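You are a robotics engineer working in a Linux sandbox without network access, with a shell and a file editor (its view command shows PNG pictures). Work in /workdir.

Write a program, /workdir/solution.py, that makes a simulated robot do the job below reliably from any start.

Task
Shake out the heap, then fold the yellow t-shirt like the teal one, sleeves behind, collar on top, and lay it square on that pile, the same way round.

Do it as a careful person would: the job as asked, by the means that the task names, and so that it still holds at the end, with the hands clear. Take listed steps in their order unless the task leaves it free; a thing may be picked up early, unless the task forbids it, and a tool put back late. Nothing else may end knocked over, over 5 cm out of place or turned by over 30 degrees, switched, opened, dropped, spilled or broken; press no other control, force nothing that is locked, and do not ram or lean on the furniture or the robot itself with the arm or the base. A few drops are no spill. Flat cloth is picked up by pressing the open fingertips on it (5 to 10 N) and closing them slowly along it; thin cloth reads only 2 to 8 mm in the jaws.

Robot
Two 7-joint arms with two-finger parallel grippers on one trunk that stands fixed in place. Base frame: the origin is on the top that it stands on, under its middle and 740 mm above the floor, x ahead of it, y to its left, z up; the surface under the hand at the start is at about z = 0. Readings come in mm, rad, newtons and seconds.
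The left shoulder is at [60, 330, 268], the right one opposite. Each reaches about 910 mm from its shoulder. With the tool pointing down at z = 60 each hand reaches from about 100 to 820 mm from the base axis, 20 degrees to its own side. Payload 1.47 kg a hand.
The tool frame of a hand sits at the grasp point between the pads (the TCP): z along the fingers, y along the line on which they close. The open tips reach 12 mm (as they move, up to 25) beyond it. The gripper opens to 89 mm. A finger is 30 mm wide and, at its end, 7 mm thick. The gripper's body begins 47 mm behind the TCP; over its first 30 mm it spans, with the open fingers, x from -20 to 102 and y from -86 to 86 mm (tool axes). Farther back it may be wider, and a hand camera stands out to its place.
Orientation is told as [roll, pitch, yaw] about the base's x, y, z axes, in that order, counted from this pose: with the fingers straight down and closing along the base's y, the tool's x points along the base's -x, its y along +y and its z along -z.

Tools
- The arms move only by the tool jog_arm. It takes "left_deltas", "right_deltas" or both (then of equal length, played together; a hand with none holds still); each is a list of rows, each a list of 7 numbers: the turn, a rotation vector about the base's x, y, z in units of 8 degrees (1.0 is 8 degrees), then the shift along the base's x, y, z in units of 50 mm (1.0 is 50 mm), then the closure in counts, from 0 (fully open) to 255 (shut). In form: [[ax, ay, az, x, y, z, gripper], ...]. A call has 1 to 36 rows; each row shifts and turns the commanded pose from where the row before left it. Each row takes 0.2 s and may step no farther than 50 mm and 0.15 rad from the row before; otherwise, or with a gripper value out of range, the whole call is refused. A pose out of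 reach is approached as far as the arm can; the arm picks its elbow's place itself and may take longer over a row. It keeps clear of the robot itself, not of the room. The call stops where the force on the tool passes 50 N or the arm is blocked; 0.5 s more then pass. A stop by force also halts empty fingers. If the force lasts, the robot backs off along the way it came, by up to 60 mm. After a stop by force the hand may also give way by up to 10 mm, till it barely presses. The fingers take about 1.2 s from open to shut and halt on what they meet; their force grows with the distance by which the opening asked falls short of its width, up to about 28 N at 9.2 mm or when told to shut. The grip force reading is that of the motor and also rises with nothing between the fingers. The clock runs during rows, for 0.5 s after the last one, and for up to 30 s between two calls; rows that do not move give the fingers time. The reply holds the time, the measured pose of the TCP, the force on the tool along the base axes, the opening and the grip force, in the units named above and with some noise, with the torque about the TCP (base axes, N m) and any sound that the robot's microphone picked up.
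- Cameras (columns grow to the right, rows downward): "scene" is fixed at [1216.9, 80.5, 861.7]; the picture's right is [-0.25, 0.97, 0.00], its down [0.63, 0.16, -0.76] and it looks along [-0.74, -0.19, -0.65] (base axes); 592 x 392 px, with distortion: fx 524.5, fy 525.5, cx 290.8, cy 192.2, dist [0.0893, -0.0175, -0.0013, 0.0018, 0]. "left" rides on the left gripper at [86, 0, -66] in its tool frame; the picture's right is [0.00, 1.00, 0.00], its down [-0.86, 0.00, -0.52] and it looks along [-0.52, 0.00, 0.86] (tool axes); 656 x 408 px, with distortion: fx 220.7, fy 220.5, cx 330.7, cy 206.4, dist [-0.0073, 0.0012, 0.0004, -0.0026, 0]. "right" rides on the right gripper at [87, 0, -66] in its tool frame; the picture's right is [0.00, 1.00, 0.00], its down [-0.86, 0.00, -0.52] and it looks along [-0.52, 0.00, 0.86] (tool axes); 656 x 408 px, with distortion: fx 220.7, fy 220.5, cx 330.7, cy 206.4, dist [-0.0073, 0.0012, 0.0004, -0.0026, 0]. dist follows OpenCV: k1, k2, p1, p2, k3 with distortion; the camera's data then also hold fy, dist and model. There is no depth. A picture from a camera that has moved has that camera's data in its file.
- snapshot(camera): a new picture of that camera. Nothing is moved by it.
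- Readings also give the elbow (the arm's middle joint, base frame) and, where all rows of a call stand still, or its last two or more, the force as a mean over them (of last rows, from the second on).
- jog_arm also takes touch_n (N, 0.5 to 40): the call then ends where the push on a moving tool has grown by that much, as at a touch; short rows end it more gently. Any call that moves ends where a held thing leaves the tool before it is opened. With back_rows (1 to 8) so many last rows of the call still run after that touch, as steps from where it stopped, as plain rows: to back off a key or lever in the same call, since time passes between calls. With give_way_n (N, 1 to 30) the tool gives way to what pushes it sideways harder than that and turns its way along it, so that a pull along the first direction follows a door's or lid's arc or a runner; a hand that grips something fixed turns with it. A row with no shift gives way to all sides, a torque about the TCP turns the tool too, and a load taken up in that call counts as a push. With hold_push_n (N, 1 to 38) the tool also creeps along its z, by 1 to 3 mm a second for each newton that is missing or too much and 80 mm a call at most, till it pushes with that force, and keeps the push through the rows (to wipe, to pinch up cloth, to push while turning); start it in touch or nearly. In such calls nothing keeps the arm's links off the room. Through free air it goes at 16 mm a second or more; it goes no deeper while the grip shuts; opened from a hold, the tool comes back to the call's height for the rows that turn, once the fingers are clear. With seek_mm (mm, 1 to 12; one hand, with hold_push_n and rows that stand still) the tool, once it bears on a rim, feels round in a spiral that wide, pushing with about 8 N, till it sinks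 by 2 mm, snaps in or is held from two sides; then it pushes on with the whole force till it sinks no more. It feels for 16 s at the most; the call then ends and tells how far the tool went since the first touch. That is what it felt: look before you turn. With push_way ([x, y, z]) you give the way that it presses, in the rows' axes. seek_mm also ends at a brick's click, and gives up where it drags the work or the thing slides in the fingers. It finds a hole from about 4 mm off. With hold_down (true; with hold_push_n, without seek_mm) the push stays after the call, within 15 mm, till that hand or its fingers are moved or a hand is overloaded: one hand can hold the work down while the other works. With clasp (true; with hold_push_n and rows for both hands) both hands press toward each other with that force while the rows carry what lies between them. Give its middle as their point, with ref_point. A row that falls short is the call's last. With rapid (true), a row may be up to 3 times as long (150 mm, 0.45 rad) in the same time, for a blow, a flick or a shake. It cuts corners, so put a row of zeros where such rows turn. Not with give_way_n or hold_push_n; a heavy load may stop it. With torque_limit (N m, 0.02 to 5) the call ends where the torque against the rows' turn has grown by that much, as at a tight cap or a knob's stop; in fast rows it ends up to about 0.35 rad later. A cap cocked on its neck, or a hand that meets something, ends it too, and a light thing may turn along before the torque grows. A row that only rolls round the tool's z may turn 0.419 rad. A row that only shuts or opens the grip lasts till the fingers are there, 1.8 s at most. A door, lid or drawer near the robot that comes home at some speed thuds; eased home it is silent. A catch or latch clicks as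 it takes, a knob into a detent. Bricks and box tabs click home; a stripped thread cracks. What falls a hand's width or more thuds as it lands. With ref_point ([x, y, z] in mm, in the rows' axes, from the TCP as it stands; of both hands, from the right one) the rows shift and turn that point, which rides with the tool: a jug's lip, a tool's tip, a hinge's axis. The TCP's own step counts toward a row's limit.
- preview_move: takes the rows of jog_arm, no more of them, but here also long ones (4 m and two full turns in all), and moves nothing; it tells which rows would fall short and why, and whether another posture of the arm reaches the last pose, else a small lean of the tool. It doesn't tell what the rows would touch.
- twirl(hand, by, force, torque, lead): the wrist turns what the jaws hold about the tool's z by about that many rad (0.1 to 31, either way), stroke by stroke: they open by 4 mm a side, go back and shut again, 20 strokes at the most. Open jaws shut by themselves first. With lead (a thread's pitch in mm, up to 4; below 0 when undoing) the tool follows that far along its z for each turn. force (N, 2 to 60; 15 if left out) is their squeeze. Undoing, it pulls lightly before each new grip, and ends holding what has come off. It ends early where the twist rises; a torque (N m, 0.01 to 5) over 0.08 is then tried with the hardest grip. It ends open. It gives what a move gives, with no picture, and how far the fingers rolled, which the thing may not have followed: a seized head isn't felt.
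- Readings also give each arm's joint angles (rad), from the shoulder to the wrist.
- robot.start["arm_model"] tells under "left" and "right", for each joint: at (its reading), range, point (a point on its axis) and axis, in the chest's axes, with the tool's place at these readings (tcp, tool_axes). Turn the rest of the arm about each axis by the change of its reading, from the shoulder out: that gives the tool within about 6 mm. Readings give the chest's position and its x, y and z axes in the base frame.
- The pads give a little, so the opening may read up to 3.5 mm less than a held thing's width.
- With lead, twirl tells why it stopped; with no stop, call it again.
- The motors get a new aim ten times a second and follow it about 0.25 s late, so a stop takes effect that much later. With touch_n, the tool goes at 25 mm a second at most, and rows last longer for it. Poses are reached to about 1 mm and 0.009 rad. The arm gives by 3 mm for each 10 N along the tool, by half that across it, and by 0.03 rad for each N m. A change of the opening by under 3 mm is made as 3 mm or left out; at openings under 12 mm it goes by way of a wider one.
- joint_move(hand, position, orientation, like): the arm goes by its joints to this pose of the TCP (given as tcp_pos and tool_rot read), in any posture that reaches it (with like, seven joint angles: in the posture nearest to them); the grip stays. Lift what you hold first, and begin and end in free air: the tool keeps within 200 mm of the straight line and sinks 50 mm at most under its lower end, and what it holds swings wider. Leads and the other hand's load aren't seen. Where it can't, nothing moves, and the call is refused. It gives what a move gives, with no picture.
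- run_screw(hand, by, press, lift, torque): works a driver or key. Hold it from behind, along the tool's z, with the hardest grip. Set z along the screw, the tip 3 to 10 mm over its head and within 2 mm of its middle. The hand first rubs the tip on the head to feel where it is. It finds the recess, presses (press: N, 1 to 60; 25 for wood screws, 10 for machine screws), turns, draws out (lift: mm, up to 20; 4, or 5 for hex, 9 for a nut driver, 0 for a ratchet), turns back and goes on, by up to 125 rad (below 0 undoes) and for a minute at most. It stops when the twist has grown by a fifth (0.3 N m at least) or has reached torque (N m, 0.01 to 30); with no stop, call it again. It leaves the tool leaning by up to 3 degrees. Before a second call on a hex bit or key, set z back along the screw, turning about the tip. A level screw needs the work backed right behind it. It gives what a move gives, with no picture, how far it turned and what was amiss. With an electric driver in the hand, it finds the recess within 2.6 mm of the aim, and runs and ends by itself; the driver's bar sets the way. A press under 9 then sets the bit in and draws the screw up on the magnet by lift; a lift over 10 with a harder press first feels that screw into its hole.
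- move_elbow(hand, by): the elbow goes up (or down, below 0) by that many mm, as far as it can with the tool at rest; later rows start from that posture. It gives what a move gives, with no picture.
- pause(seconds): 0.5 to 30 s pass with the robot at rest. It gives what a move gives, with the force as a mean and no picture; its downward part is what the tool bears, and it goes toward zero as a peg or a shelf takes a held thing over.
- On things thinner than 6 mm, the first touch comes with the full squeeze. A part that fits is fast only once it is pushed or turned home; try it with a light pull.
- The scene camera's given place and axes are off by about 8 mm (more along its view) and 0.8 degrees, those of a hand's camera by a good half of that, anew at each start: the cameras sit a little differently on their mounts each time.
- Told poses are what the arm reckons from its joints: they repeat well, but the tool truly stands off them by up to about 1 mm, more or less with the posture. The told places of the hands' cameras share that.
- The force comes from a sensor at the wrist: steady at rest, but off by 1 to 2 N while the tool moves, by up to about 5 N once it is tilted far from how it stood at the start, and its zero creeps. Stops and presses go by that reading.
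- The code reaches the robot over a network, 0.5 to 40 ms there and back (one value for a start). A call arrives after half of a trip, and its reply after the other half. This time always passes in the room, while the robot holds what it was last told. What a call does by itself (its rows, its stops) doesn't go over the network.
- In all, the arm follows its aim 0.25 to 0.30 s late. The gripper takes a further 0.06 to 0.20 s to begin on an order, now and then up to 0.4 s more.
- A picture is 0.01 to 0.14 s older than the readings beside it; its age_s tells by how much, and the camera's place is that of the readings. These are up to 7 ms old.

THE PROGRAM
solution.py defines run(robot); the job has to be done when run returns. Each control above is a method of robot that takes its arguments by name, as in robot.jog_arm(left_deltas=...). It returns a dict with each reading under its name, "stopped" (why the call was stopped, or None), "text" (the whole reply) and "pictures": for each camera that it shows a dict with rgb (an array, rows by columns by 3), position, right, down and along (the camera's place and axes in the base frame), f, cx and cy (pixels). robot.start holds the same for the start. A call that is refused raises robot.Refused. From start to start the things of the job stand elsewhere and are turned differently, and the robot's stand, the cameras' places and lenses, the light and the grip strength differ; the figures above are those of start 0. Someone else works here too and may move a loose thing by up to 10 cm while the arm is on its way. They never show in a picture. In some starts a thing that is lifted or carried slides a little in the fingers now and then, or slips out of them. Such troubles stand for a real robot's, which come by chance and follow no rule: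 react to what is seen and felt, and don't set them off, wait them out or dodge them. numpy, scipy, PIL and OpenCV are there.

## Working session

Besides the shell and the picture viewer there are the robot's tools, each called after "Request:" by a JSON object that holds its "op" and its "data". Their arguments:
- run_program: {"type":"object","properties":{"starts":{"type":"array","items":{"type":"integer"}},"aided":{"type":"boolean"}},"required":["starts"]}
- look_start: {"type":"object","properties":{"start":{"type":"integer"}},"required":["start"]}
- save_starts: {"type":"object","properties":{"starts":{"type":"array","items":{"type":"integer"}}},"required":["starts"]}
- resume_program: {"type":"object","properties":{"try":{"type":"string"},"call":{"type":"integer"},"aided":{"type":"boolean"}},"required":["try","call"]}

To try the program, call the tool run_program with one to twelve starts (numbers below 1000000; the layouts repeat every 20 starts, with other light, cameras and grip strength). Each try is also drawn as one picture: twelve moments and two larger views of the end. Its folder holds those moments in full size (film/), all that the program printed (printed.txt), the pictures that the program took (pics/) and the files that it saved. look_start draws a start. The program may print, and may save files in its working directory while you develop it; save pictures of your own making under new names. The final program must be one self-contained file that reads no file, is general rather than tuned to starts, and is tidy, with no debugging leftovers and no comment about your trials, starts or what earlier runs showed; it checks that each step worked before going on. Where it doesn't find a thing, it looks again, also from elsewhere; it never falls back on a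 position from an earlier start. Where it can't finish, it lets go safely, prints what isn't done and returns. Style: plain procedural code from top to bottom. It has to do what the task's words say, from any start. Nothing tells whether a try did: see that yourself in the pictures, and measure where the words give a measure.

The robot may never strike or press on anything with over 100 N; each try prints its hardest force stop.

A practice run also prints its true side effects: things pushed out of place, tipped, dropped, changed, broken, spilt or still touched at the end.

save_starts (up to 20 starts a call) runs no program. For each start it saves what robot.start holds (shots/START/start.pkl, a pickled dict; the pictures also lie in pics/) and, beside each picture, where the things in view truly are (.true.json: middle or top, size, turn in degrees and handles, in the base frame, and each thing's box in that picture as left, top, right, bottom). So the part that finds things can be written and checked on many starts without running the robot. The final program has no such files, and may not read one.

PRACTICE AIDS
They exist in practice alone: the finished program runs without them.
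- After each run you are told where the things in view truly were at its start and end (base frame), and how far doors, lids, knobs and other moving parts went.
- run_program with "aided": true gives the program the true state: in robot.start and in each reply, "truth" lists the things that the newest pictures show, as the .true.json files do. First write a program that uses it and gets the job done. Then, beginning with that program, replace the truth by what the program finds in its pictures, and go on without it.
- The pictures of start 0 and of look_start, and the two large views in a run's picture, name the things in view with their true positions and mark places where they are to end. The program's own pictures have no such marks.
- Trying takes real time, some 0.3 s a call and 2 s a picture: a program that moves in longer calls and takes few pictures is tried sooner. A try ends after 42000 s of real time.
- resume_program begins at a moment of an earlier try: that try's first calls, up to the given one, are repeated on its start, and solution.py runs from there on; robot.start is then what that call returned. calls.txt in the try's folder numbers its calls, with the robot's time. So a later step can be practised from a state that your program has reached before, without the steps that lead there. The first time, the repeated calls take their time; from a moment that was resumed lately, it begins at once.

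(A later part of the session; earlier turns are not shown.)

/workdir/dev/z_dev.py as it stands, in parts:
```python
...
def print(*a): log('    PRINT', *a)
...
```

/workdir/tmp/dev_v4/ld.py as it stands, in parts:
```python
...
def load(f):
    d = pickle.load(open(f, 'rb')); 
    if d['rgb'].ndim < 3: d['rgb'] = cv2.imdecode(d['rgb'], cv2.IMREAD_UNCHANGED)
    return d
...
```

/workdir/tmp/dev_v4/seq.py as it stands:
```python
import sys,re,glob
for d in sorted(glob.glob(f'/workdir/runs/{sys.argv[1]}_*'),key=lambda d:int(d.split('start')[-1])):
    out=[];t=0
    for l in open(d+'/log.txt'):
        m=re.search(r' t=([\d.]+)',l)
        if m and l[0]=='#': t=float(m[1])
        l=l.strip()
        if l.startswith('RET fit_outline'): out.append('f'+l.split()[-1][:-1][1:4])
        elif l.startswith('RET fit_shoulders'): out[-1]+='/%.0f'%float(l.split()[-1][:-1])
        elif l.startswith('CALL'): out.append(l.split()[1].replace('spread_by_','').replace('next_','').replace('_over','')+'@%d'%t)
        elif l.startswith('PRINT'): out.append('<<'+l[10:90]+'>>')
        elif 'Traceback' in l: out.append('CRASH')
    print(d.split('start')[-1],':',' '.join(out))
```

```bash
cd /workdir; cat dev/d_task.py
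```

```text
# ---------------------------------------------------------------- shaking out

def look(z=5.0):
    """A view of the whole shirt; if it isn't in sight, the hands look again from farther out."""
    cams = survey()
    view = see_shirt(cams, z)
    if area(view["mask"]) < 8000:
        travel({hand: pose(hand, (430, 300 * SIDE[hand]), 425, 30 * SIDE[hand]) for hand in HANDS})
        view = see_shirt(cams + [picture(hand) for hand in HANDS], z)
    if area(view["mask"]) < 8000:
        raise Trouble("the yellow shirt is not in sight")
    if now["others"] is None:
        now["others"] = view["others"]
    return view


def free_lane(view):
    """The y at which the spread shirt keeps clearest of the other things."""
    taken = near_others(view, 22)
    return min(range(-80, 121, 5),
               key=lambda y: area(taken & drawn(to_table((COLLAR_X + LENGTH, y, 180), OUTLINE))) + 10 * abs(y - 10))


def drag_out(hand):
    """Lifts the shirt in one hand, shakes it and lays it out lengthwise. Gives the end that was held."""
    side = SIDE[hand]
    end = np.array([280, 170 * side])
    travel({OTHER[hand]: parked(OTHER[hand])}, OPEN)
    go([{hand: pose(hand, pose_of(hand)[:2], max(pose_of(hand)[2], 170))},
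        {hand: pose(hand, (590, -110 * side), 470, 60 * side)}], step=70)
    shake([hand])
    go([{hand: pose(hand, end, 30)}])
    release({hand: np.zeros(2)})
    return end


def lift_heap():
    """Takes the top of the heap in the nearer hand and drags the shirt out."""
    view = look(40.0)
    for _ in range(3):
        spot = MAP[view["mask"]][np.argmax(ndimage.distance_transform_edt(view["mask"])[view["mask"]])]
        hand = "left" if spot[1] > -60 else "right"
        travel({hand: pose(hand, spot, 170, 20 * SIDE[hand]), OTHER[hand]: parked(OTHER[hand])}, PINCH)
        view = see_shirt([picture(hand)], 40.0)
        if view["mask"][distance(MAP, spot) < 25].all():
            break
        if area(view["mask"]) < 8000:
            view = look(40.0)
    go([{hand: pose(hand, spot, 48)}], PINCH, **({"touch_n": 5} if crowded(view, spot) else {}))
    go([{hand: pose_of(hand)}], SHUT)
    if not holds(hand):
        pinch({hand: pose(hand, spot, 8)}, view)
    return drag_out(hand)


def pair(middle, z, across, gap):
    """Both hands on a line. across points from the right hand to the left; they close at right angles to it."""
    return {hand: pose(hand, middle + SIDE[hand] * gap / 2 * toward(across), z, across) for hand in HANDS}


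def plan_spread(view, spots, start, end):
    """The ways from two spots (left hand first) up to the start (x, y, z) of a lay and down to its end, or None."""
    height, start, end = start[2], np.array(start[:2], float), np.array(end, float)
    across, gap = 90 + wrap(angle_of(spots[0] - spots[1]) - 90), np.linalg.norm(spots[0] - spots[1])
    middle, goal = (spots[0] + spots[1]) / 2, 90 if start[1] == end[1] else 0
    if abs(across - 90) > 112 or gap < 215 or any(crowded(view, spot) for spot in spots):
        return None
    held_gap = np.clip(gap, 245, 420)
    lift = [pair(middle + part * (start - middle), 110 + np.sqrt(part) * (height - 110),
                 across + part * (goal - across), gap + min(4 * part, 1) * (held_gap - gap))
            for part in np.linspace(0, 1, 5)]
    try:
        return with_yaws([pair(middle, 8, across, gap)] + lift + [pair(end, 10, goal, held_gap)])
    except Trouble:
        return None


def hang_up(ways, slack):
    """Lifts the held shirt along a plan, stretches it by up to slack on each side and shakes it.

    Gives the places at which the hands are to lay it down, and the direction in which they go there.
    """
    top, end = ways[-2], ways[-1]
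    go(ways[1:-1])
    outward = {hand: unit(top[hand][:2] - top[OTHER[hand]][:2]) for hand in HANDS}
    go([{hand: pose(hand, top[hand][:2] + slack * outward[hand], top[hand][2]) for hand in HANDS}],
       step=5, touch_n=2.4)
    wider = {hand: ((pose_of(hand) - top[hand])[:2] @ outward[hand] - 5) * outward[hand] for hand in HANDS}
    go([{hand: pose(hand, top[hand][:2] + wider[hand], top[hand][2]) for hand in HANDS}])
    shake(HANDS)
    return {hand: end[hand][:2] + wider[hand] for hand in HANDS}, unit(end["left"][:2] - top["left"][:2])


def spread(view, ways, slack, landing=((90, 60), (0, 14)), stroke=10):
    """Takes the shirt up along a plan and lays it down again. Gives where the hands let go."""
    pinch(ways[0], view)
    ends, onward = hang_up(ways, slack)
    go([{hand: pose(hand, ends[hand] - back * onward, z) for hand in HANDS} for back, z in landing], step=40)
    release({hand: onward for hand in HANDS}, stroke)
    return list(ends.values())


def spread_by_next_tip(view, ends, proven, stuck):
    """Spreads the shirt from the tip that sticks out farthest and one of the ends last held.

    Gives the ends now held, the new tip first. Only the first proven ends are known to be corners; of these
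    the nearer is taken, or the farther if that got nowhere.
    """
    mask, lane = view["mask"] & ~near_others(view, 46), free_lane(view)
    if area(mask) < 8000:
        return [lift_heap()]
    points = MAP[mask]
    line, length = unit(ends[-1] - ends[0]), np.linalg.norm(ends[-1] - ends[0])
    along = np.clip((points - ends[0]) @ line, 0, length)
    score = np.linalg.norm(points - ends[0] - along[:, None] * line, axis=1) + 0.2 * abs(along - length / 2)
    tip = inside(mask, points[score > score.max() - 3].mean(0), 24)
    kept = []
    for end in ends:
        nearest = points[np.argmin(np.linalg.norm(points - end, axis=1))]
        kept.append(inside(mask, extreme(mask, end - points.mean(0), nearest, 70), 24))
    for other in sorted(kept[:proven], key=lambda spot: distance(spot, tip), reverse=stuck) + kept[proven:]:
        for order in ((1, -1) if tip[1] > other[1] else (-1, 1)):
            ways = plan_spread(view, [tip, other][::order], (680, lane, 410), (280, lane))
            if ways:
                return spread(view, ways, 150)[::order]
    hand = "left" if tip[1] > 0 else "right"
    travel({OTHER[hand]: parked(OTHER[hand])})
    pinch(with_yaws([{hand: pose(hand, tip, 8, angle_of(tip - points.mean(0)) + 90)}])[0], view)
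    return [drag_out(hand)]


def spread_by_hem(view, frame):
    """Spreads the shirt from its hem, face up and with the collar to the robot.

    If the hands would have to cross for that, it is laid sideways, from where they can change places.
    """
    mask, lane = view["mask"], free_lane(view)
    corners = [extreme(mask, (-1, side) @ axes(frame), to_table(frame, (0, side * HALF_WIDTH)), 130)
               for side in ((-1, 1) if face_up(view) else (1, -1))]
    spots = [inside(mask, corner, 28) for corner in corners]
    ways = (plan_spread(view, spots, (235, lane, 435), (680, lane))
            or plan_spread(view, spots[::-1], (395, -280, 435), (395, 160)))
    return ways and spread(view, ways, 45)


def spread_by_shoulders(view, frame):
    """Smooths the shirt, which lies face up, by laying it anew from its shoulders, with the collar to the robot."""
    lane, u = free_lane(view), top_edge(128) - 14
    ways = plan_spread(view, [to_table(frame, (u, side * 128)) for side in (-1, 1)], (700, lane, 425),
                       (COLLAR_X + LENGTH - u, lane))
    return ways and spread(view, ways, 40, ((120, 90), (14, 55), (12, 12), (0, 10)), 0)


def lies_flat(view, frame):
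    """Whether the shirt's body lies flat, face up and with its collar to the robot."""
    body = drawn(to_table(frame, np.clip(OUTLINE, (0, -150), (LENGTH, 150))))
    return (face_up(view) and area(view["mask"] & body) > 0.945 * area(body)
            and abs(wrap(frame[2] - 180)) < 12 and abs(frame[0] - LENGTH - COLLAR_X) < 50)


def shake_out():
    """Gets the shirt to lie open and face up, with its collar to the robot. Gives that view and its frame."""
    ends, proven, by_hem, smoothed, fits = [], 0, 0, 0, []
    for _ in range(30):
        view = look()
        frame, fit = fit_outline(view["mask"], OUTLINE)
        by_shoulders, miss = fit_shoulders(view["mask"], frame)
        if smoothed and lies_flat(view, frame) and fit > 0.9 - 0.03 * smoothed:
            return view, frame
        if now["reply"]["time_s"] > PATIENCE:
            break
        try:
            laid = None
            if fit > 0.7 and face_up(view) and miss < 6.5 + 4 * by_hem:
                laid = spread_by_shoulders(view, by_shoulders)
                smoothed, by_hem = (smoothed + 1, 0) if laid else (smoothed, by_hem)
            if fit > 0.7 and not laid:
                laid = spread_by_hem(view, frame)
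                by_hem += bool(laid)
            if laid:
                ends, proven, fits = laid, 2, []
            elif ends:
                stuck = len(fits) >= 3 and fit < fits[-2] + 0.06
                fits = [] if stuck else fits + [fit]
                ends = spread_by_next_tip(view, ends, max(proven, 1), stuck)
                proven = min(proven + 1, len(ends))
            else:
                ends, proven = [lift_heap()], 0
        except Trouble as trouble:
            print("Trying again:", trouble)
            ends = let_go() or ends
            proven = min(proven, len(ends))
    raise Trouble("the shirt does not lie open")


# ---------------------------------------------------------------- folding

def tuck_side(view, frame, side, crease):
    """Pinches up a crease along v = side * crease and lays it down again with the side and its sleeve under it."""
    uv = to_frame(frame, MAP[view["mask"]]) * (1, side)
    hem = uv[abs(uv[:, 1] - crease) < 22, 0].min() + 21
    shoulder = uv[abs(uv[:, 1] - crease - 20) < 4, 0].max() - 17
    along, inward = axes(frame) * [[1], [-side]]
    far_hand = "left" if inward[1] < 0 else "right"
    spots = {far_hand: to_table(frame, (hem, side * (crease - 22))),
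             OTHER[far_hand]: to_table(frame, (shoulder, side * (crease - 22)))}
    apart = {far_hand: -along, OTHER[far_hand]: along}
    arc = ((0, 8), (10, 58), (47, 112), (105, 146), (154, 155), (30, 30), (-6, 12))
    ways = with_yaws([{hand: pose(hand, spots[hand] + shift * inward + 2 * bool(shift) * apart[hand], z, frame[2])
                       for hand in HANDS} for shift, z in arc])
    pinch(ways[0], view, inward)
    go(ways[1:-2], step=35)
    go(ways[-2:], step=30)
    release({hand: -inward for hand in HANDS}, 15)


def look_at_tucks(frame, least, greatest):
    """A view and the frame of the shirt, which is to lie flat between two values of v."""
    view = look(8.0)
    frame, fit = fit_outline(view["mask"], np.clip(OUTLINE, (0, least), (LENGTH, greatest)), [frame[2]])
    if fit < 0.84 or not face_up(view):
        raise Trouble("a side is not folded neatly")
    return view, frame


def fold_sides(view, frame, width):
    """Tucks both sides under, so that a strip of the given width is left. Gives its view and its frame."""
    frame = along_edge(view["mask"], frame, 0, 0, np.arange(30, 221, 10))
    tuck_side(view, frame, -1, width / 2)
    view, frame = look_at_tucks(frame, -width / 2, np.inf)
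    frame = along_edge(view["mask"], frame, -1, -width / 2, np.arange(50, 371, 20))
    tuck_side(view, frame, 1, width / 2)
    view, frame = look_at_tucks(frame, -width / 2, width / 2)
    frame = along_edge(view["mask"], frame, 0, 0, np.arange(50, 371, 20))
    if np.abs(to_frame(frame, MAP[view["mask"]])[:, 1]).max() > width / 2 + 24:
        raise Trouble("a sleeve sticks out")
    return view, frame


# ---------------------------------------------------------------- stacking

def picture_from_above(spot):
    travel({"right": pose("right", spot - (40, 0), 300, -30)}, OPEN)
    return picture("right")


def find_pile():
    """The teal shirt, from a look straight at it; if it isn't in sight, the right hand looks from farther out."""
    pile = see_pile(survey())
    for spot in ((400, -400), (600, -400)):
        pile = pile or see_pile([picture_from_above(np.array(spot))])
    pile = pile and see_pile([picture_from_above(pile["frame"][:2])])
    if not pile:
        raise Trouble("the teal shirt is not in sight")
    return pile


def slide_pile(pile, shift, lean):
    """Pushes the pile along one of its axes, low down, with the right hand's open fingers."""
    onward, length = unit(shift), np.linalg.norm(shift)
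    touch = pile["frame"][:2] - (np.abs(axes(pile["frame"]) @ onward) @ pile["size"] / 2 + 23) * onward
    ways = with_yaws([{"right": pose("right", touch + along * onward, z, angle_of(onward), lean * onward)}
                      for along, z in ((-28, 130), (-28, 65), (-28, 7), (length, 7), (length - 20, 10),
                                       (length - 40, 130))])
    travel(ways[0], 60)
    go(ways[1:2])
    go(ways[2:3], touch_n=6)
    if pose_of("right")[2] > 14:
        raise Trouble("something is in the way beside the pile")
    go(ways[3:4], step=16)
    pile["frame"][:2] += shift
    now["slid"] += shift
    go(ways[4:])


def plan_slides(pile, limit):
    """The shifts, to the left and to the robot, that bring the pile's far corner into the left hand's reach.

    The pile is to stay right of y = limit, with room for the right hand to push it back.
    """
    frame, half = pile["frame"], pile["size"] / 2

    def beyond_reach(u, v):
        return distance(to_table(frame, (u, v) - half + 16), SHOULDER["left"][:2]) - LEFT_REACH

    def cost(uv):
        u, v = uv
        cramped = 300 - distance(to_table(frame, (u + half[0] + 51, v)), SHOULDER["right"][:2]) if u else 0
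        over = to_table(frame, uv + CORNERS * half)[:, 1].max() - limit
        return u - v + 100 * np.count_nonzero(uv) + 8 * np.maximum((beyond_reach(u, v) + 12, cramped, over), 0).sum()

    if beyond_reach(0, 0) < 0:
        return []
    lengths = [0, *range(30, 241, 5)]
    u, v = min(((u, -v) for u in lengths for v in lengths if u or v), key=cost)
    return [length * axis for length, axis in zip((v, u), axes(frame)[::-1]) if length]


def bring_pile_near(strip):
    """Slides the pile, if need be, to where both hands reach all over it. Gives the pile."""
    for _ in range(4):
        pile = find_pile()
        shifts = plan_slides(pile, MAP_Y[strip["mask"]].min() - 50)
        if not shifts:
            return pile
        for shift in shifts:
            slide_pile(pile, shift, 0)
    raise Trouble("the pile is out of the left hand's reach")


def stack(view, frame, pile):
    """Lifts the strip by its middle, which folds it in half, and lays it on the pile with the collar on top."""
    length = pile["size"][0] + 2
    crease = np.percentile(to_frame(frame, MAP[view["mask"]])[:, 0], 99.8) - length
    half_gap = max(np.ptp(spans(view["mask"], frame, [crease])) / 2 - 17, 70)
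    hang, held = length - 22, 18 - length / 2

    def both(place, u, z):
        yaw = frame[2] + 90 + wrap(place[2] - frame[2])
        return {hand: pose(hand, to_table(place, (u, -SIDE[hand] * half_gap)), z, yaw, lean * toward(place[2] + 90))
                for hand, lean in (("left", 17), ("right", -5))}

    def plan():
        return with_yaws([both(frame, crease + shift, z) for shift, z in ((0, 10), (25, 80), (80, 165), (135, hang + 45))]
                         + [both(pile["frame"], held + behind, PILE_TOP + z) for behind, z in
                            ((hang + 30, hang + 30), (hang + 30, hang + 5), (45, 42), (0, 18))])

    ways = plan()
    pinch(ways[0], view)
    go(ways[1:5], step=35)
    again = see_pile([picture("right")])
    if again and area(again["mask"]) > 0.9 * area(pile["mask"]) and overlap(again["mask"], pile["mask"]) < 0.78:
        pile["frame"] = again["frame"]
        ways = plan()
    go(ways[5:], step=30)
    release({hand: -toward(pile["frame"][2]) for hand in HANDS}, 15)


def pat_sides(pile, half_width):
    """Nudges both sides of the folded shirt inward near its collar, where they spread while it hangs."""
    frame = pile["frame"]
    ways = with_yaws([{hand: pose(hand, to_table(frame, (62, -SIDE[hand] * v)), PILE_TOP + z, frame[2] + 90)
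                       for hand in HANDS}
                      for v, z in ((150, 90), (150, 5), (half_width + 15, 5), (140, 8), (150, 90))])
    travel(ways[0], 36)
    go(ways[1:2])
    go(ways[2:3], step=15)
    go(ways[3:])


def lies_square(pile):
    """Whether the yellow shirt lies on the pile, face up, square and true to its edges."""
    survey()
    view = see_shirt([picture_from_above(pile["frame"][:2])], PILE_TOP + 14)
    if not face_up(view):
        return False
    uv = to_frame(pile["frame"], MAP[view["mask"]])
    edges, half = np.array([-uv.min(0), uv.max(0)]), pile["size"] / 2 + 7
    return (np.abs(edges - half).max() < 19 and np.abs(edges.mean(0) - half).max() < 12
            and area(view["mask"]) > 0.82 * edges.sum(0).prod())


def put_pile_back(pile):
    for axis in axes(pile["frame"]):
        if abs(now["slid"] @ axis) > 15:
            slide_pile(pile, -(now["slid"] @ axis) * axis, 20)


# ---------------------------------------------------------------- the job

def let_go():
    """Lays out on the table whatever is still held and opens both hands. Gives the end that was held, if any."""
    for keeper in [hand for hand in HANDS if holds(hand)][:1] + [None]:
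        try:
            for hand in HANDS:
                if hand != keeper and (holds(hand) or pose_of(hand)[2] < 100):
                    release({hand: np.zeros(2)})
            return [drag_out(keeper)] if keeper else []
        except Trouble:
            continue
    return []


def run(robot):
    now.update(robot=robot, reply=robot.start, yaw={hand: 0.0 for hand in HANDS}, jaws={hand: OPEN for hand in HANDS},
               others=None, slid=np.zeros(2))
    straighten_arms()
    pile, done = None, False
    for _ in range(6):
        try:
            view, frame = shake_out()
            pile = find_pile()
            view, frame = fold_sides(view, frame, pile["size"][1] + VAR["wider"])
            pile = bring_pile_near(view)
            stack(view, frame, pile)
            done = lies_square(pile)
        except Trouble as trouble:
            print("That did not work:", trouble)
            let_go()
        if done or now["reply"]["time_s"] > PATIENCE - 300:
            break
    try:
        if now["slid"].any():
            put_pile_back(pile)
            done = done and lies_square(pile)
    except Trouble as trouble:
        print("Not done: the pile is not back in its place;", trouble)
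        let_go()
    survey()
    if not done:
        print("Not done: the yellow shirt does not lie folded and square on the pile.")
```

```bash
cd /workdir; cat dev/z_dev.py; cat dev/fin.py; cat dev/seq.py; cat dev/brief.py; cat dev/tv.py; cat dev/meas.py; cat dev/pics.py; ls runs | tail -15; ls runs/015_start0 | head -30
```

```text
# ================================================================ development hooks
import os, re, pickle, time, sys, traceback
D = {'calls': 0, 'n': 0, 't0': time.time(), 'truth': None, 'limit': 1e9}
def log(*a):
    with open('log.txt', 'a') as f: f.write(' '.join(map(str, a)) + '\n')
def start_no(): return int(re.search(r'start(\d+)', os.getcwd()).group(1))
class TimeUp(Exception): pass
def _chain():
    f = sys._getframe(); names = []
    while f:
        n = f.f_code.co_name
        if n in _NAMES and n not in ('go', 'run', 'picture'): names.append(n)
        f = f.f_back
    return '.'.join(names[::-1][-3:])
def _keep_truth(r):
    for t in r.get('truth') or []:
        if 'yellow' in t['name']: D['truth'] = t
        if 'teal' in t['name']: D['teal'] = t
def _short(v):
    if isinstance(v, np.ndarray): return np.round(v, 1).tolist() if v.size < 30 else '#'
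    if isinstance(v, dict): return {k: _short(x) for k, x in v.items() if k not in ('cams', 'mask', 'print', 'seen', 'others', 'pieces')}
    if isinstance(v, (list, tuple)): return [_short(x) for x in v]
    if isinstance(v, (float, np.floating)): return round(float(v), 3)
    return v
class Proxy:
    def __init__(s, robot): s.robot = robot; s.start = robot.start; s.Refused = robot.Refused
    def __getattr__(s, name):
        def call(**kw):
            if now['reply'] and now['reply']['time_s'] > D['limit']: raise TimeUp()
            r = getattr(s.robot, name)(**kw); D['calls'] += 1; _keep_truth(r); tag = _chain()
            if name == 'snapshot':
                c = kw['camera']; p = r['pictures'][c]; D['n'] += 1
                m = {k: (np.array(p[k]) if k in ('position', 'right', 'down', 'along', 'dist') else p[k]) for k in p}
                m['rgb'] = cv2.imencode('.png', np.array(p['rgb']))[1]; m['truth'] = r.get('truth'); m['tag'] = tag; m['call'] = D['calls']; m['t'] = now['reply']['time_s']
                pickle.dump(m, open(f"s{D['n']:03d}_{tag.split('.')[-1]}_{c}.pkl", 'wb'))
                t = D['truth']
                log(f"#{D['calls']} [{tag}] PIC s{D['n']:03d} {c}" + (f"\n    T {np.array(t['own_corners']).astype(int).tolist()} neck {t['neck']} open {t['lies_open']} top {t['top_z']}" if t and 'own_corners' in t else ''))
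                return r
            out = f"#{D['calls']} [{tag}] t={r['time_s']:.1f} real={time.time()-D['t0']:.0f} stop={(r['stopped'] or 'None')[:60]}"
            for h in HANDS:
                out += f"\n    {h[0]} {r[h+'_tcp_pos']} {np.degrees(r[h+'_tool_rot']).round(0)} F{r[h+'_contact_force']} w={r[h+'_width']} g={r[h+'_grip_force']} q={r[h+'_joint angles']}"
            for l in r['text'].split('\n'):
                if l and not re.match(r'(time_s|left_|right_|chest|truth|left joints allow|right joints allow|stopped in row \d+ \(\w+ hand\): the force on the tool changed)', l): out += '\n    TEXT ' + l
            log(out); return r
        return call
_NAMES = {k for k, v in list(globals().items()) if callable(v) and getattr(v, '__code__', None) is not None and not k.startswith('_')} - {'log', 'start_no'}
def _watch(name, args=False):
    f = globals()[name]
    def g(*a, **k):
        if args: log('    CALL', name, _short([x for x in a if not (isinstance(x, dict) and 'seen' in x)]))
        try: r = f(*a, **k)
        except Trouble as e: log('    TROUBLE in', name, e); raise
        if not args: log('    RET', name, _short(r))
        return r
    globals()[name] = g
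for _n in ('fit_outline', 'fit_shoulders', 'drift', 'free_lane', 'see_pile', 'along_edge', 'lies_flat', 'lies_square'): _watch(_n)
for _n in ('spread_by_shoulders', 'tuck_side', 'lift_heap', 'drag_out', 'stack', 'let_go', 'slide_pile', 'pat_sides', 'spread_by_hem', 'spread_by_next_tip'): _watch(_n, True)
_shake = shake
def shake(hands):
    _shake(hands); now['robot'].snapshot(camera='scene')
_go = go
def go(ways, jaws=None, step=45, **k):
    _go(ways, jaws, step, **k)
    if _chain().split('.')[-1] in ('stack', 'tuck_side', 'pat_sides'):
        for c in D.get('extra', ('scene',)): now['robot'].snapshot(camera=c)
_run = run
def inspect():
    t = D.get('teal')
    if not t: return
    F = np.r_[t['centre'][:2], t['yaw'] + 90]; D['limit'] = 1e9
    for turn in (90,):
        back = toward(F[2] - turn)
        xy = F[:2] + 215 * back; h = "right" if distance(xy, SHOULDER["right"][:2]) > 330 else "left"
        survey()
        if h == "left": travel({"right": pose("right", (420, -560), 420, -60)})
        travel({h: pose(h, xy, 110, angle_of(-back), 22 * -back)} if h == "left" else with_yaws([{h: pose(h, xy, 110, angle_of(-back), 22 * -back)}])[0], OPEN)
        picture(h)
    survey()
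_NAMES.add('inspect')
def print(*a): log('    PRINT', *a)
def run(robot):
    variant(start_no())
    try:
        if robot.start['time_s'] > 5:
            now.update(robot=Proxy(robot), reply=robot.start, yaw={h: 0. for h in HANDS}, jaws={h: OPEN if robot.start[h + '_width'] > 15 else SHUT for h in HANDS}, others=None, slid=np.zeros(2))
            for h in HANDS: read_yaw(h)
            D['limit'] = 1e9; resumed()
        else: _run(Proxy(robot))
        inspect()
    except TimeUp: log('    TIME UP')
    except Exception: log(traceback.format_exc()); sys.stdout.write(traceback.format_exc()[-300:])
"""fin.py TAG [starts]: for each start the flat shirt, the tucks and each look from above at the stack"""
import sys; sys.path.insert(0,'/workdir/dev')
from tv import *
import re
def pics(r):
    out=[]
    for f in sorted(glob.glob(f'/workdir/runs/{r}/s*.pkl')):
        m=pickle.load(open(f,'rb')); out.append((int(f.split('/s')[-1][:3]),m['tag'],f.split('_')[-1][:-4]))
    return out
def runs(tag,sel=None): return [d.split('/')[-1] for d in sorted(glob.glob(f'/workdir/runs/{tag}_*'), key=lambda d:int(d.split('start')[-1])) if not sel or d.split('start')[-1] in sel.split(',')]
def teal(r,n):
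    for k in range(n,0,-1):
        for t in load(r,k).get('truth') or []:
            if 'teal' in t['name']: return np.r_[t['centre'][:2],t['yaw']+90]
def upright(r,n,z,F,half=150,s=1.0):
    U,V=np.meshgrid(np.arange(-half,half,1/s),np.arange(-half,half,1/s),indexing='ij'); P=g['to_table'](F,np.stack([U,V],-1))
    old=g['MAP'],g['MAP_X']; g['MAP']=P; g['MAP_X']=U; c=load(r,n); rgb,_=g['top_view']([c],z); g['MAP'],g['MAP_X']=old
    im=np.clip(rgb*1.15,0,255).astype(np.uint8)[...,::-1].copy(); px=lambda uv:tuple(int(round((a+half)*s)) for a in uv[::-1])
    cv2.rectangle(im,px((-114.5,-94.5)),px((114.5,94.5)),(255,0,255),1)
    for t in c.get('truth') or []:
        if 'yellow' in t['name']:
            for p in t['own_corners']+[t['neck']]: cv2.circle(im,px(g['to_frame'](F,p[:2])),3,(0,0,255),1)
            cv2.putText(im,f"top {t['top_z']:.0f}",(4,28),0,.45,(255,255,255),1)
    cv2.putText(im,f'{r[9:]} s{n}',(4,14),0,.45,(255,255,255),1); return im
if __name__=='__main__':
    ims=[]; K=int(sys.argv[3]) if len(sys.argv)>3 else 4
    for r in runs(sys.argv[1],sys.argv[2] if len(sys.argv)>2 and sys.argv[2]!='all' else None):
        P=pics(r); tk=[n for n,t,c in P if t.startswith('look_at_tucks') and c=='left'][-2:]
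        fl=[n for n,t,c in P if t=='shake_out.look.survey' and c=='left' and (not tk or n<tk[0])][-1:]
        row=[tile(r,6,[n,n+1],270,1.11) for n in fl+tk]
        ab=[n for n,t,c in P if t.endswith('lies_square.picture_from_above')][:K]
        row+=[upright(r,n,56,teal(r,n)) for n in ab]; ims+=row+[row[0]*0]*(3+K-len(row))
    sheet(ims,3+K)
import sys,re,glob
for d in sorted(glob.glob(f'/workdir/runs/{sys.argv[1]}_*'), key=lambda d:int(d.split('start')[-1])):
    t=0; out=[]
    for l in open(d+'/log.txt'):
        m=re.search(r' t=([\d.]+) real=(\d+)',l)
        if m: t=float(m[1]); real=m[2]
        if 'RET fit_outline' in l: out.append('f'+('%.2f'%float(l.rsplit(',',1)[1].strip(' ]\n')))[1:])
        elif 'RET fit_shoulders' in l: out[-1]+='/%.0f'%float(l.rsplit(',',1)[1].strip(' ]\n'))
        elif 'RET lies_' in l: out.append(l.split()[1][5:]+'='+l.split()[2][0])
        elif 'CALL' in l: out.append(l.split()[1].replace('spread_by_','').replace('next_','').replace('_side','').replace('_pile','').replace('_out','').replace('lift_','')+f'@{t:.0f}')
        elif 'PRINT' in l or 'TIME UP' in l or 'Error' in l: out.append('<<'+l.strip()[6:90]+'>>')
    print(d.split('start')[-1],':',' '.join(out),f'end@{t:.0f} real {real}')
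import sys,re
# brief.py dir [tagregex]
txt=open(sys.argv[1]+'/log.txt').read()
pat=sys.argv[2] if len(sys.argv)>2 else '.'
for blk in re.split(r'\n(?=#)',txt):
    L=blk.split('\n')
    if not re.search(pat,L[0]): continue
    out=re.sub(r' real=\d+','',L[0].replace(' stop=None','').replace('stopped in row','stop row'))
    for l in L[1:]:
        l=l.strip()
        m=re.match(r'([lr]) \[(.*?)\] \[.*?\] F\[(.*?)\] w=(\S+) g=(\S+)',l)
        if m: out+=f" |{m[1]} "+','.join(str(round(float(v))) for v in m[2].split(','))+' F'+','.join(str(round(float(v))) for v in m[3].split(','))+f" w{m[4]} g{round(float(m[5]))}"
        elif l.startswith('T ') :
            if '-t' in sys.argv: out+='\n      '+l.replace(', ',',')
        elif l: out+='\n      '+l[:230]
    print(out)
"""tv.py RUN z1:n1,n2 z2:n3 ... -> top views side by side (robot at the bottom), with a 50 mm grid and the true pile"""
import sys, glob, pickle, numpy as np, cv2
g={}; exec(open('/workdir/dev/a_head.py').read()+open('/workdir/dev/b_vision.py').read(), g)
def load(run,n):
    f=glob.glob(f'/workdir/runs/{run}/s{n:03d}_*.pkl')[0]; m=pickle.load(open(f,'rb')); m['rgb']=cv2.imdecode(m['rgb'],1); return m
def tile(run,z,ns,half=260,scale=1.6,centre=None):
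    cams=[load(run,n) for n in ns]; v=g['see_shirt'](cams,z)
    c=g['MAP'][v['mask']].mean(0) if centre is None else np.array(centre)
    X,Y=np.meshgrid(c[0]+np.arange(half,-half,-2/scale),c[1]+np.arange(half,-half,-2/scale),indexing='ij')
    old=g['MAP'],g['MAP_X']; g['MAP']=np.stack([X,Y],-1); g['MAP_X']=X
    rgb,_=g['top_view'](cams,z); g['MAP'],g['MAP_X']=old
    im=np.clip(rgb*1.15,0,255).astype(np.uint8)[...,::-1].copy()
    px=lambda p:np.round((np.array([c[1]+half,c[0]+half])-np.asarray(p)[...,::-1])*scale/2).astype(np.int32)
    for x in range(100,800,50):
        for y in range(-600,600,50): cv2.circle(im,tuple(int(a) for a in px(np.array([x,y]))),1,(0,0,0),-1)
    for t in cams[-1].get('truth') or []:
        if 'teal' in t['name']:
            F=np.r_[t['centre'][:2],t['yaw']+90]; sq=np.array([(-1,-1),(1,-1),(1,1),(-1,1.)])*(114.5,94.5)
            cv2.polylines(im,[px(g['to_table'](F,sq))],True,(255,0,255),1)
        if 'yellow' in t['name']:
            for p in t['own_corners']+[t['neck']]: cv2.circle(im,tuple(int(a) for a in px(np.array(p[:2]))),3,(0,0,255),1)
    cv2.putText(im,f'{run} {ns} c={c.round()}',(4,14),0,.45,(255,255,255),1)
    return im
def sheet(ims,cols,path='/workdir/tmp/m0.png'):
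    h=max(i.shape[0] for i in ims); w=max(i.shape[1] for i in ims)
    ims=[cv2.copyMakeBorder(i,0,h-i.shape[0],0,w-i.shape[1],0) for i in ims]; ims+=[ims[0]*0]*(-len(ims)%cols)
    cv2.imwrite(path,np.vstack([np.hstack(ims[i:i+cols]) for i in range(0,len(ims),cols)]))
if __name__=='__main__':
    sheet([tile(sys.argv[1],float(a.split(':')[0]),[int(n) for n in a.split(':')[1].split(',')]) for a in sys.argv[2:]],3)
import sys; sys.path.insert(0,'/workdir/dev')
from tv import *
globals().update({k:v for k,v in g.items() if k not in ('load',)})
np.set_printoptions(suppress=True,precision=0,linewidth=220)
def prof(run,z,ns,F,st):
    v=see_shirt([load(run,n) for n in ns],z); s=spans(v['mask'],np.array(F),st); uv=to_frame(np.array(F),MAP[v['mask']])
    print(ns,'u',uv[:,0].min().round(),uv[:,0].max().round()); print('  lo',s[:,0]); print('  hi',s[:,1]); print('  w ',s[:,1]-s[:,0])
if __name__=='__main__':
    r='012_start8'; st=np.arange(10,420,30)
    prof(r,5,[1,2],[640.6,32.5,183.4],st); prof(r,5,[14,15],[640.6,32.5,183.4],st);prof(r,5,[14,15],[639.7,48.9,185.7],st); prof(r,10,[24,25],[639.7,48.9,185.7],st)
    for z in (50,60): prof(r,z,[42],[549,-434,203],np.arange(-110,111,20))
    p=see_pile([load(r,5)],36.); print(p['frame'],p['length'],p['width'])
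    print(spans(p['mask'],np.array([549,-434,203]),np.arange(-110,111,20)).T)
# pics.py ncols scale run:regex_or_numbers ...
exec(open('/workdir/dev/ld.py').read())
ims=[]
for a in sys.argv[3:]:
    d,k=a.split(':'); d=glob.glob(f"/workdir/runs/{d.replace('_','_start')}")[0]
    fs=[glob.glob(f'{d}/s{int(n):03d}_*.pkl')[0] for n in k.split(',')] if k[0].isdigit() else [f for f in sorted(glob.glob(d+'/s*.pkl')) if re.search(k,load(f)['tag']+'_'+f.split('_')[-1][:-4])]
    for f in fs:
        im=np.array(load(f)['rgb']); s=float(sys.argv[2]); im=cv2.resize(im,(int(656*s),int(408*s)),interpolation=cv2.INTER_AREA)
        ims.append(label(im,d.split('start')[-1]+' '+f.split('/')[-1][:-4]))
grid(ims,int(sys.argv[1]),'/workdir/tmp/m1.png')
012_start8
013_start8
014_start8
015_start0
015_start10
015_start13
015_start16
015_start17
015_start19
015_start2
015_start3
015_start5
015_start6
015_start7
015_start9
calls.txt
film
film.png
log.txt
pics
printed.txt
s001_survey_left.pkl
s002_survey_right.pkl
s003_survey_left.pkl
s004_survey_right.pkl
s005_lift_heap_left.pkl
s006_shake_scene.pkl
s007_survey_left.pkl
s008_survey_right.pkl
s009_pinch_left.pkl
s010_pinch_right.pkl
s011_shake_scene.pkl
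s012_survey_left.pkl
s013_survey_right.pkl
s014_pinch_left.pkl
s015_pinch_right.pkl
s016_shake_scene.pkl
s017_survey_left.pkl
s018_survey_right.pkl
s019_pinch_left.pkl
s020_pinch_right.pkl
s021_shake_scene.pkl
s022_survey_left.pkl
s023_survey_right.pkl
s024_pinch_left.pkl
```

```bash
cd /workdir; python dev/fin.py 015 0,2,3,5,7,10 3 2>&1 | tail -5; cat runs/015_start0/printed.txt | tail -20
```

```text
(no output)
```

View /workdir/tmp/m0.png

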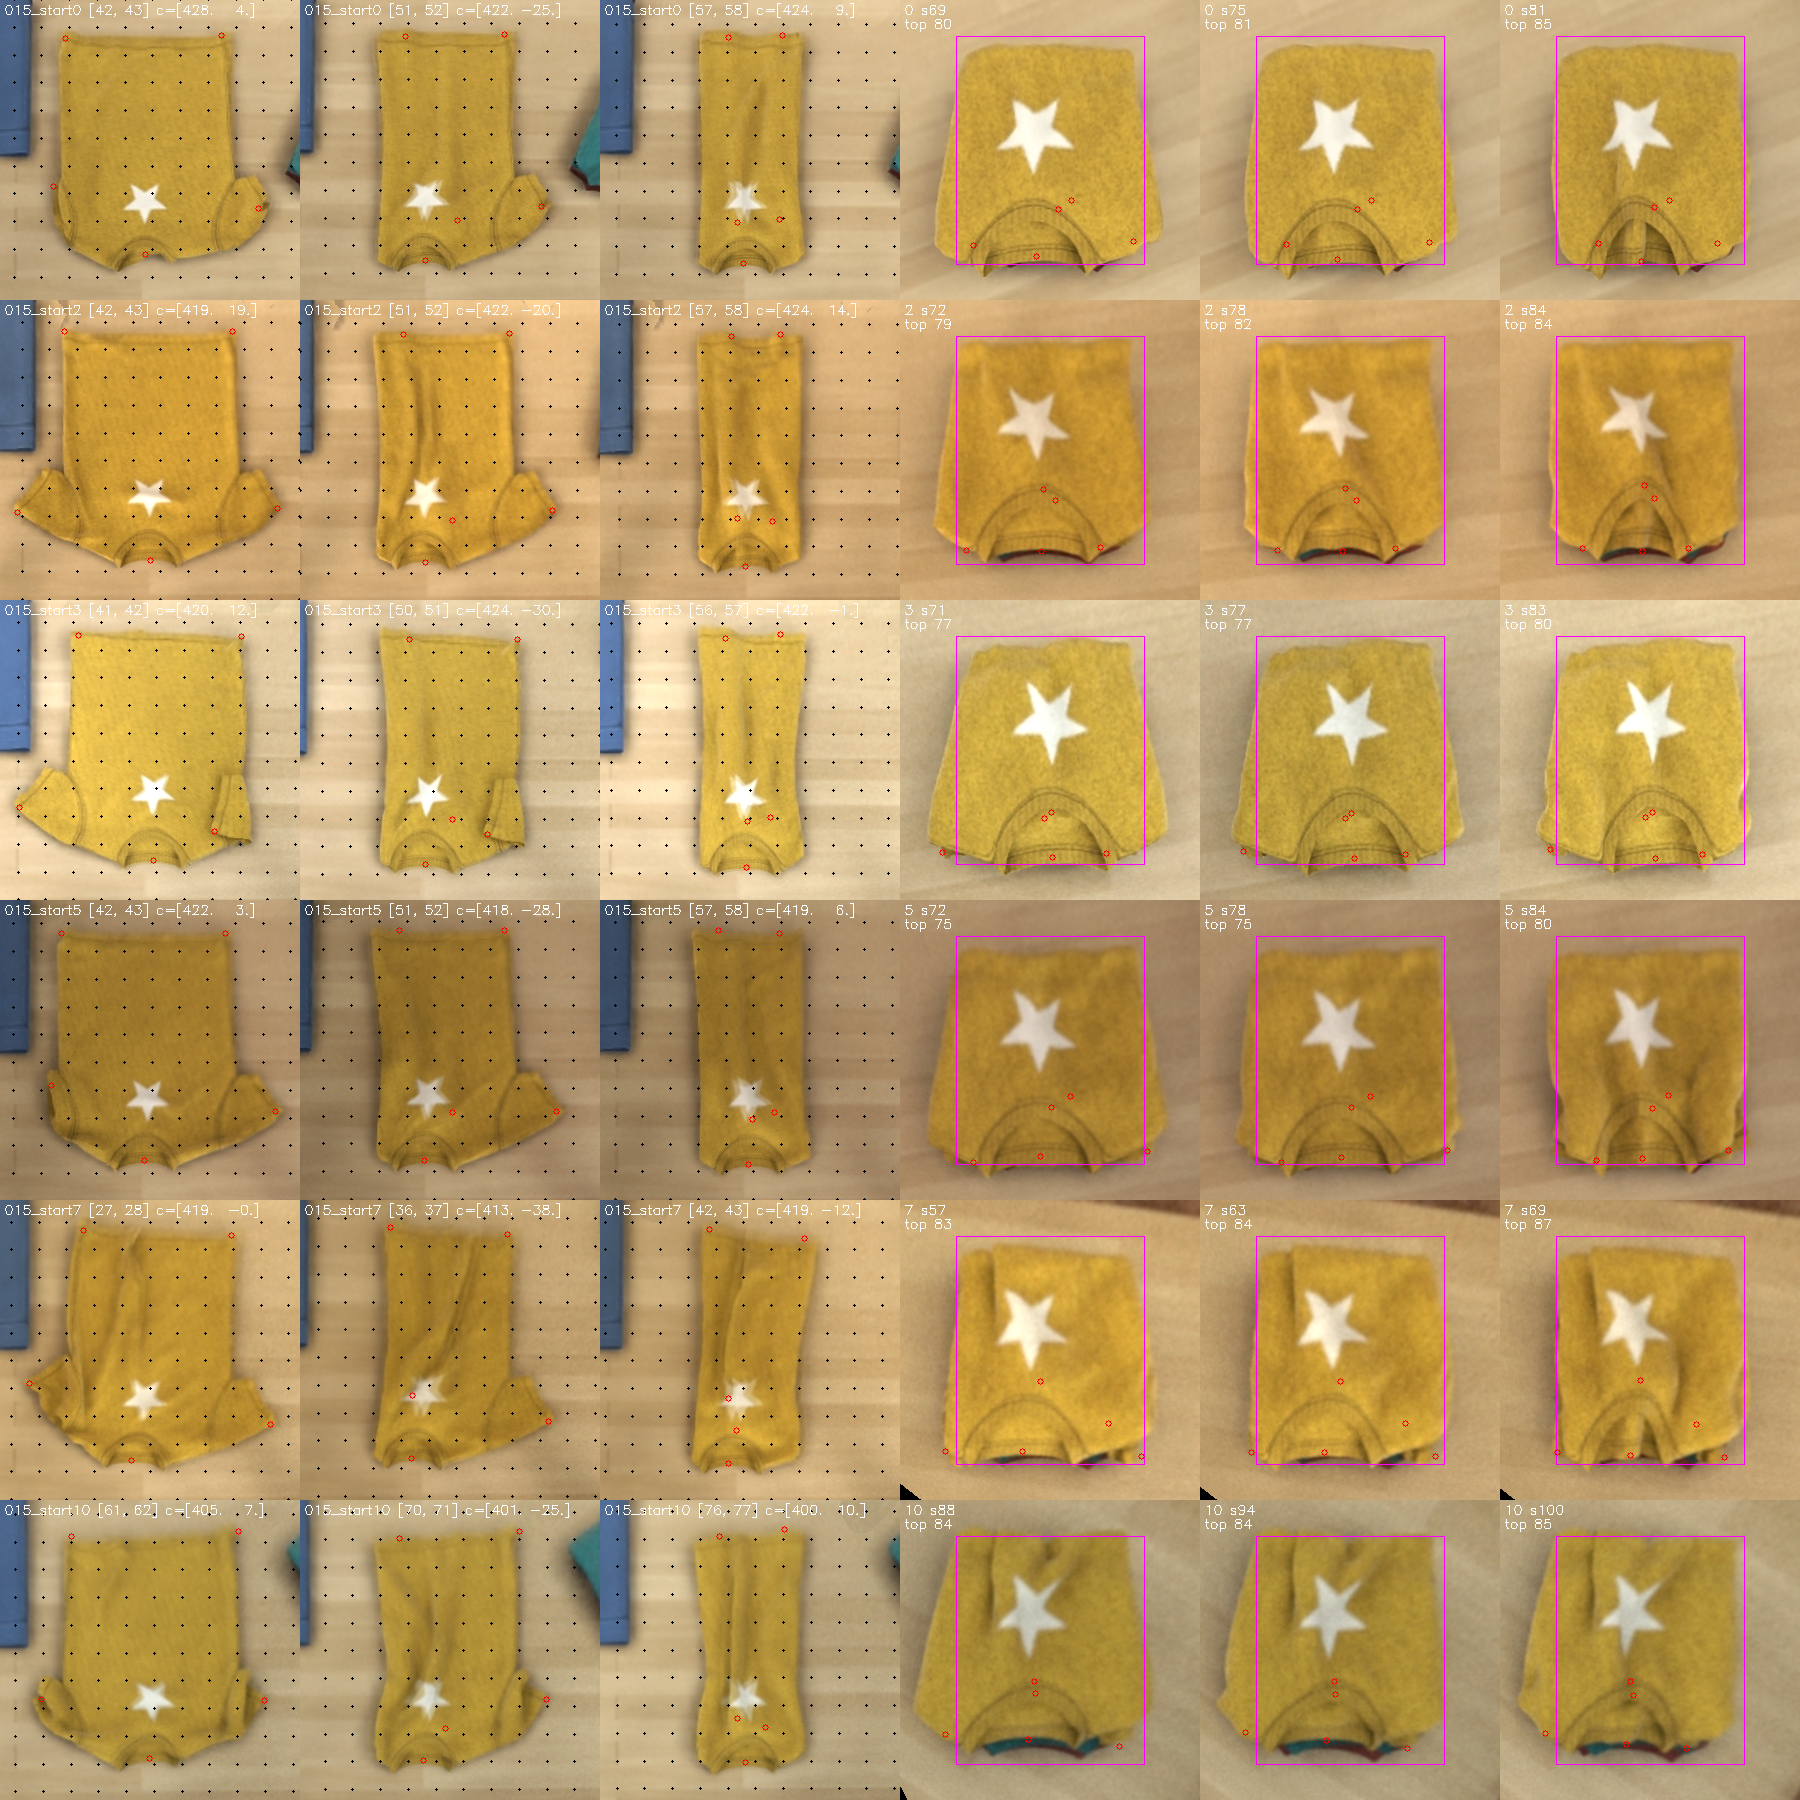

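```bash
cd /workdir; python dev/seq.py 015; python - <<'E'
import pickle,glob,json
m=pickle.load(open(sorted(glob.glob('/workdir/runs/015_start0/s*.pkl'))[-1],'rb'))
for t in m['truth']: print(json.dumps(t)[:900])
E
cat shots/0/pics/*scene.true.json | head -80
```

```text
0 : f.18/29 heap@6 drag@18 f.33/12 tip@33 f.51/10 tip@66 f.62/4 tip@97 f.69/6 tip@143 f.60/16 tip@178 f.71/11 hem@212 f.85/5 shoulders@252 f.90/8 flat=T tuck@297 f.94 tuck@319 f.96 stack@341 square=F pats@390 square=T pats@404 square=T end@429 real 7847
2 : f.18/28 heap@7 drag@14 f.30/12 tip@29 f.45/11 tip@68 f.65/18 tip@100 f.67/10 tip@135 f.62/18 tip@169 f.71/11 hem@208 f.89/3 shoulders@240 f.95/2 flat=T tuck@285 f.94 tuck@310 f.96 slide@334 stack@348 square=F pats@387 square=T pats@401 square=T slide@416 square=T end@434 real 7542
3 : f.23/25 heap@4 drag@11 f.32/20 tip@25 drag@34 f.41/15 tip@48 f.52/10 tip@73 f.34/21 tip@101 f.47/13 tip@127 f.76/5 hem@163 f.81/4 shoulders@192 f.92/2 flat=T tuck@228 f.89 tuck@251 f.93 slide@276 slide@286 stack@308 square=F pats@349 square=F pats@365 square=F slide@380 slide@392 square=F end@413 real 6912
5 : f.18/27 heap@9 drag@17 f.36/13 tip@33 f.51/12 tip@62 f.60/5 tip@95 f.73/3 hem@124 tip@124 f.58/14 tip@155 f.73/12 hem@182 f.89/4 shoulders@214 f.93/3 flat=T tuck@257 f.95 tuck@276 f.95 slide@302 stack@316 square=F pats@354 square=F pats@370 square=T slide@387 square=T end@408 real 6784
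6 : f.20/17 heap@9 drag@16 f.26/10 tip@30 f.41/7 tip@71 f.89/6 hem@102 f.88/3 shoulders@137 f.94/3 flat=T tuck@172 f.96 tuck@193 f.95 slide@224 stack@241 square=F pats@281 square=T pats@297 square=T slide@316 square=T end@339 real 5762
7 : f.20/18 heap@9 drag@16 f.28/10 tip@30 f.42/29 tip@75 f.72/12 hem@105 f.86/6 shoulders@138 f.92/4 flat=T tuck@187 f.90 tuck@208 f.92 slide@233 stack@248 square=F pats@289 square=T pats@306 square=T slide@321 square=T end@344 real 5731
9 : f.19/50 heap@4 drag@12 f.32/10 tip@27 f.57/10 tip@64 f.61/5 tip@98 f.69/15 tip@124 f.72/11 hem@164 f.94/4 hem@206 f.96/3 shoulders@243 f.96/3 flat=T tuck@282 f.97 tuck@304 f.95 slide@327 slide@336 stack@353 square=F pats@395 square=F pats@411 square=T slide@427 slide@437 square=T end@462 real 7430
10 : f.22/16 heap@10 drag@18 f.28/28 tip@33 drag@42 f.42/9 tip@59 f.56/13 tip@92 f.62/7 tip@119 f.81/3 shoulders@155 hem@155 tip@155 f.75/12 hem@183 f.91/6 shoulders@216 f.87/5 flat=F shoulders@255 f.86/4 flat=F shoulders@287 f.85/3 flat=F shoulders@314 f.84/4 flat=F shoulders@341 f.90/4 flat=T tuck@380 f.90 tuck@402 f.92 stack@426 square=F pats@456 square=F pats@471 square=T end@495 real 8249
13 : f.20/15 heap@9 drag@16 f.26/11 tip@31 f.41/6 tip@68 f.38/15 tip@93 f.76/4 shoulders@126 hem@126 f.80/6 shoulders@170 f.90/4 flat=T tuck@216 f.85 tuck@238 f.92 slide@268 stack@281 square=F pats@322 square=T pats@337 square=T slide@352 square=F end@373 real 6315
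16 : f.22/50 heap@8 drag@16 f.37/7 tip@30 f.54/9 tip@56 f.88/6 hem@92 f.90/5 shoulders@132 f.96/3 flat=T tuck@167 f.95 tuck@190 f.95 slide@215 stack@232 square=F pats@274 square=T pats@291 square=T slide@309 square=T end@333 real 5409
17 : f.18/50 heap@5 drag@12 f.33/14 tip@29 f.53/13 tip@61 f.64/20 tip@92 f.81/2 hem@121 tip@121 f.72/12 hem@149 f.94/3 hem@181 f.93/2 shoulders@221 f.97/3 flat=T tuck@260 f.97 tuck@285 f.93 slide@309 stack@323 square=T pats@358 square=T pats@372 square=T slide@390 square=T end@409 real 6880
19 : f.20/17 heap@4 drag@13 f.29/21 tip@30 drag@44 f.37/9 tip@60 f.48/9 tip@97 f.85/5 shoulders@134 hem@134 f.89/2 shoulders@181 f.93/10 flat=T tuck@227 f.95 tuck@247 f.96 slide@272 slide@281 stack@298 square=F pats@341 square=T pats@356 square=T slide@372 slide@384 square=T end@405 real 6599
{"name": "small yellow t-shirt", "centre": [437.0, -353.0, 57.0], "corners": [[558.0, -305.0, 55.0], [367.0, -245.0, 60.0], [324.0, -412.0, 47.0], [501.0, -470.0, 55.0]], "top_z": 85.0, "own_corners": [[329.0, -382.0, 49.0], [373.0, -272.0, 43.0], [387.0, -354.0, 51.0], [386.0, -337.0, 62.0]], "lies_open": 0.28, "neck": [341.0, -305.0, 52.0]}
{"time_s": 0.0, "things": [{"name": "small yellow t-shirt", "centre": [550.0, 3.0, 35.0], "corners": [[656.0, -26.0, 2.0], [551.0, 96.0, 7.0], [446.0, 12.0, 7.0], [556.0, -116.0, 12.0]], "top_z": 117.0, "own_corners": [[557.0, 47.0, 1.0], [577.0, -3.0, 2.0], [559.0, -113.0, 1.0], [492.0, 43.0, 1.0]], "lies_open": 0.18, "neck": [549.0, -27.0, 56.0], "box": [279, 244, 386, 341]}, {"name": "folded small teal t-shirt", "centre": [440.0, -355.0, 31.0], "size": [189.0, 229.0, 21.0], "yaw": 68.0, "tilt": 0, "foot_top_z": [21.0, 42.0], "box": [133, 184, 249, 265]}, {"name": "folded small red t-shirt", "centre": [431.0, -360.0, 10.0], "size":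 [189.0, 229.0, 21.0], "yaw": 65.0, "tilt": 0, "foot_top_z": [-2.0, 22.0], "box": [137, 219, 249, 269]}, {"name": "blue shorts", "centre": [578.0, 359.0, 9.0], "corners": [[696.0, 226.0, 8.0], [701.0, 510.0, 7.0], [516.0, 541.0, 5.0], [420.0, 224.0, 7.0]], "top_z": 24.0, "own_corners": [[516.0, 541.0, 5.0], [501.0, 521.0, 13.0], [423.0, 408.0, 2.0], [424.0, 418.0, 14.0]], "lies_open": 0.33, "neck": [420.0, 228.0, 17.0], "box": [450, 268, 602, 399]}]}
```

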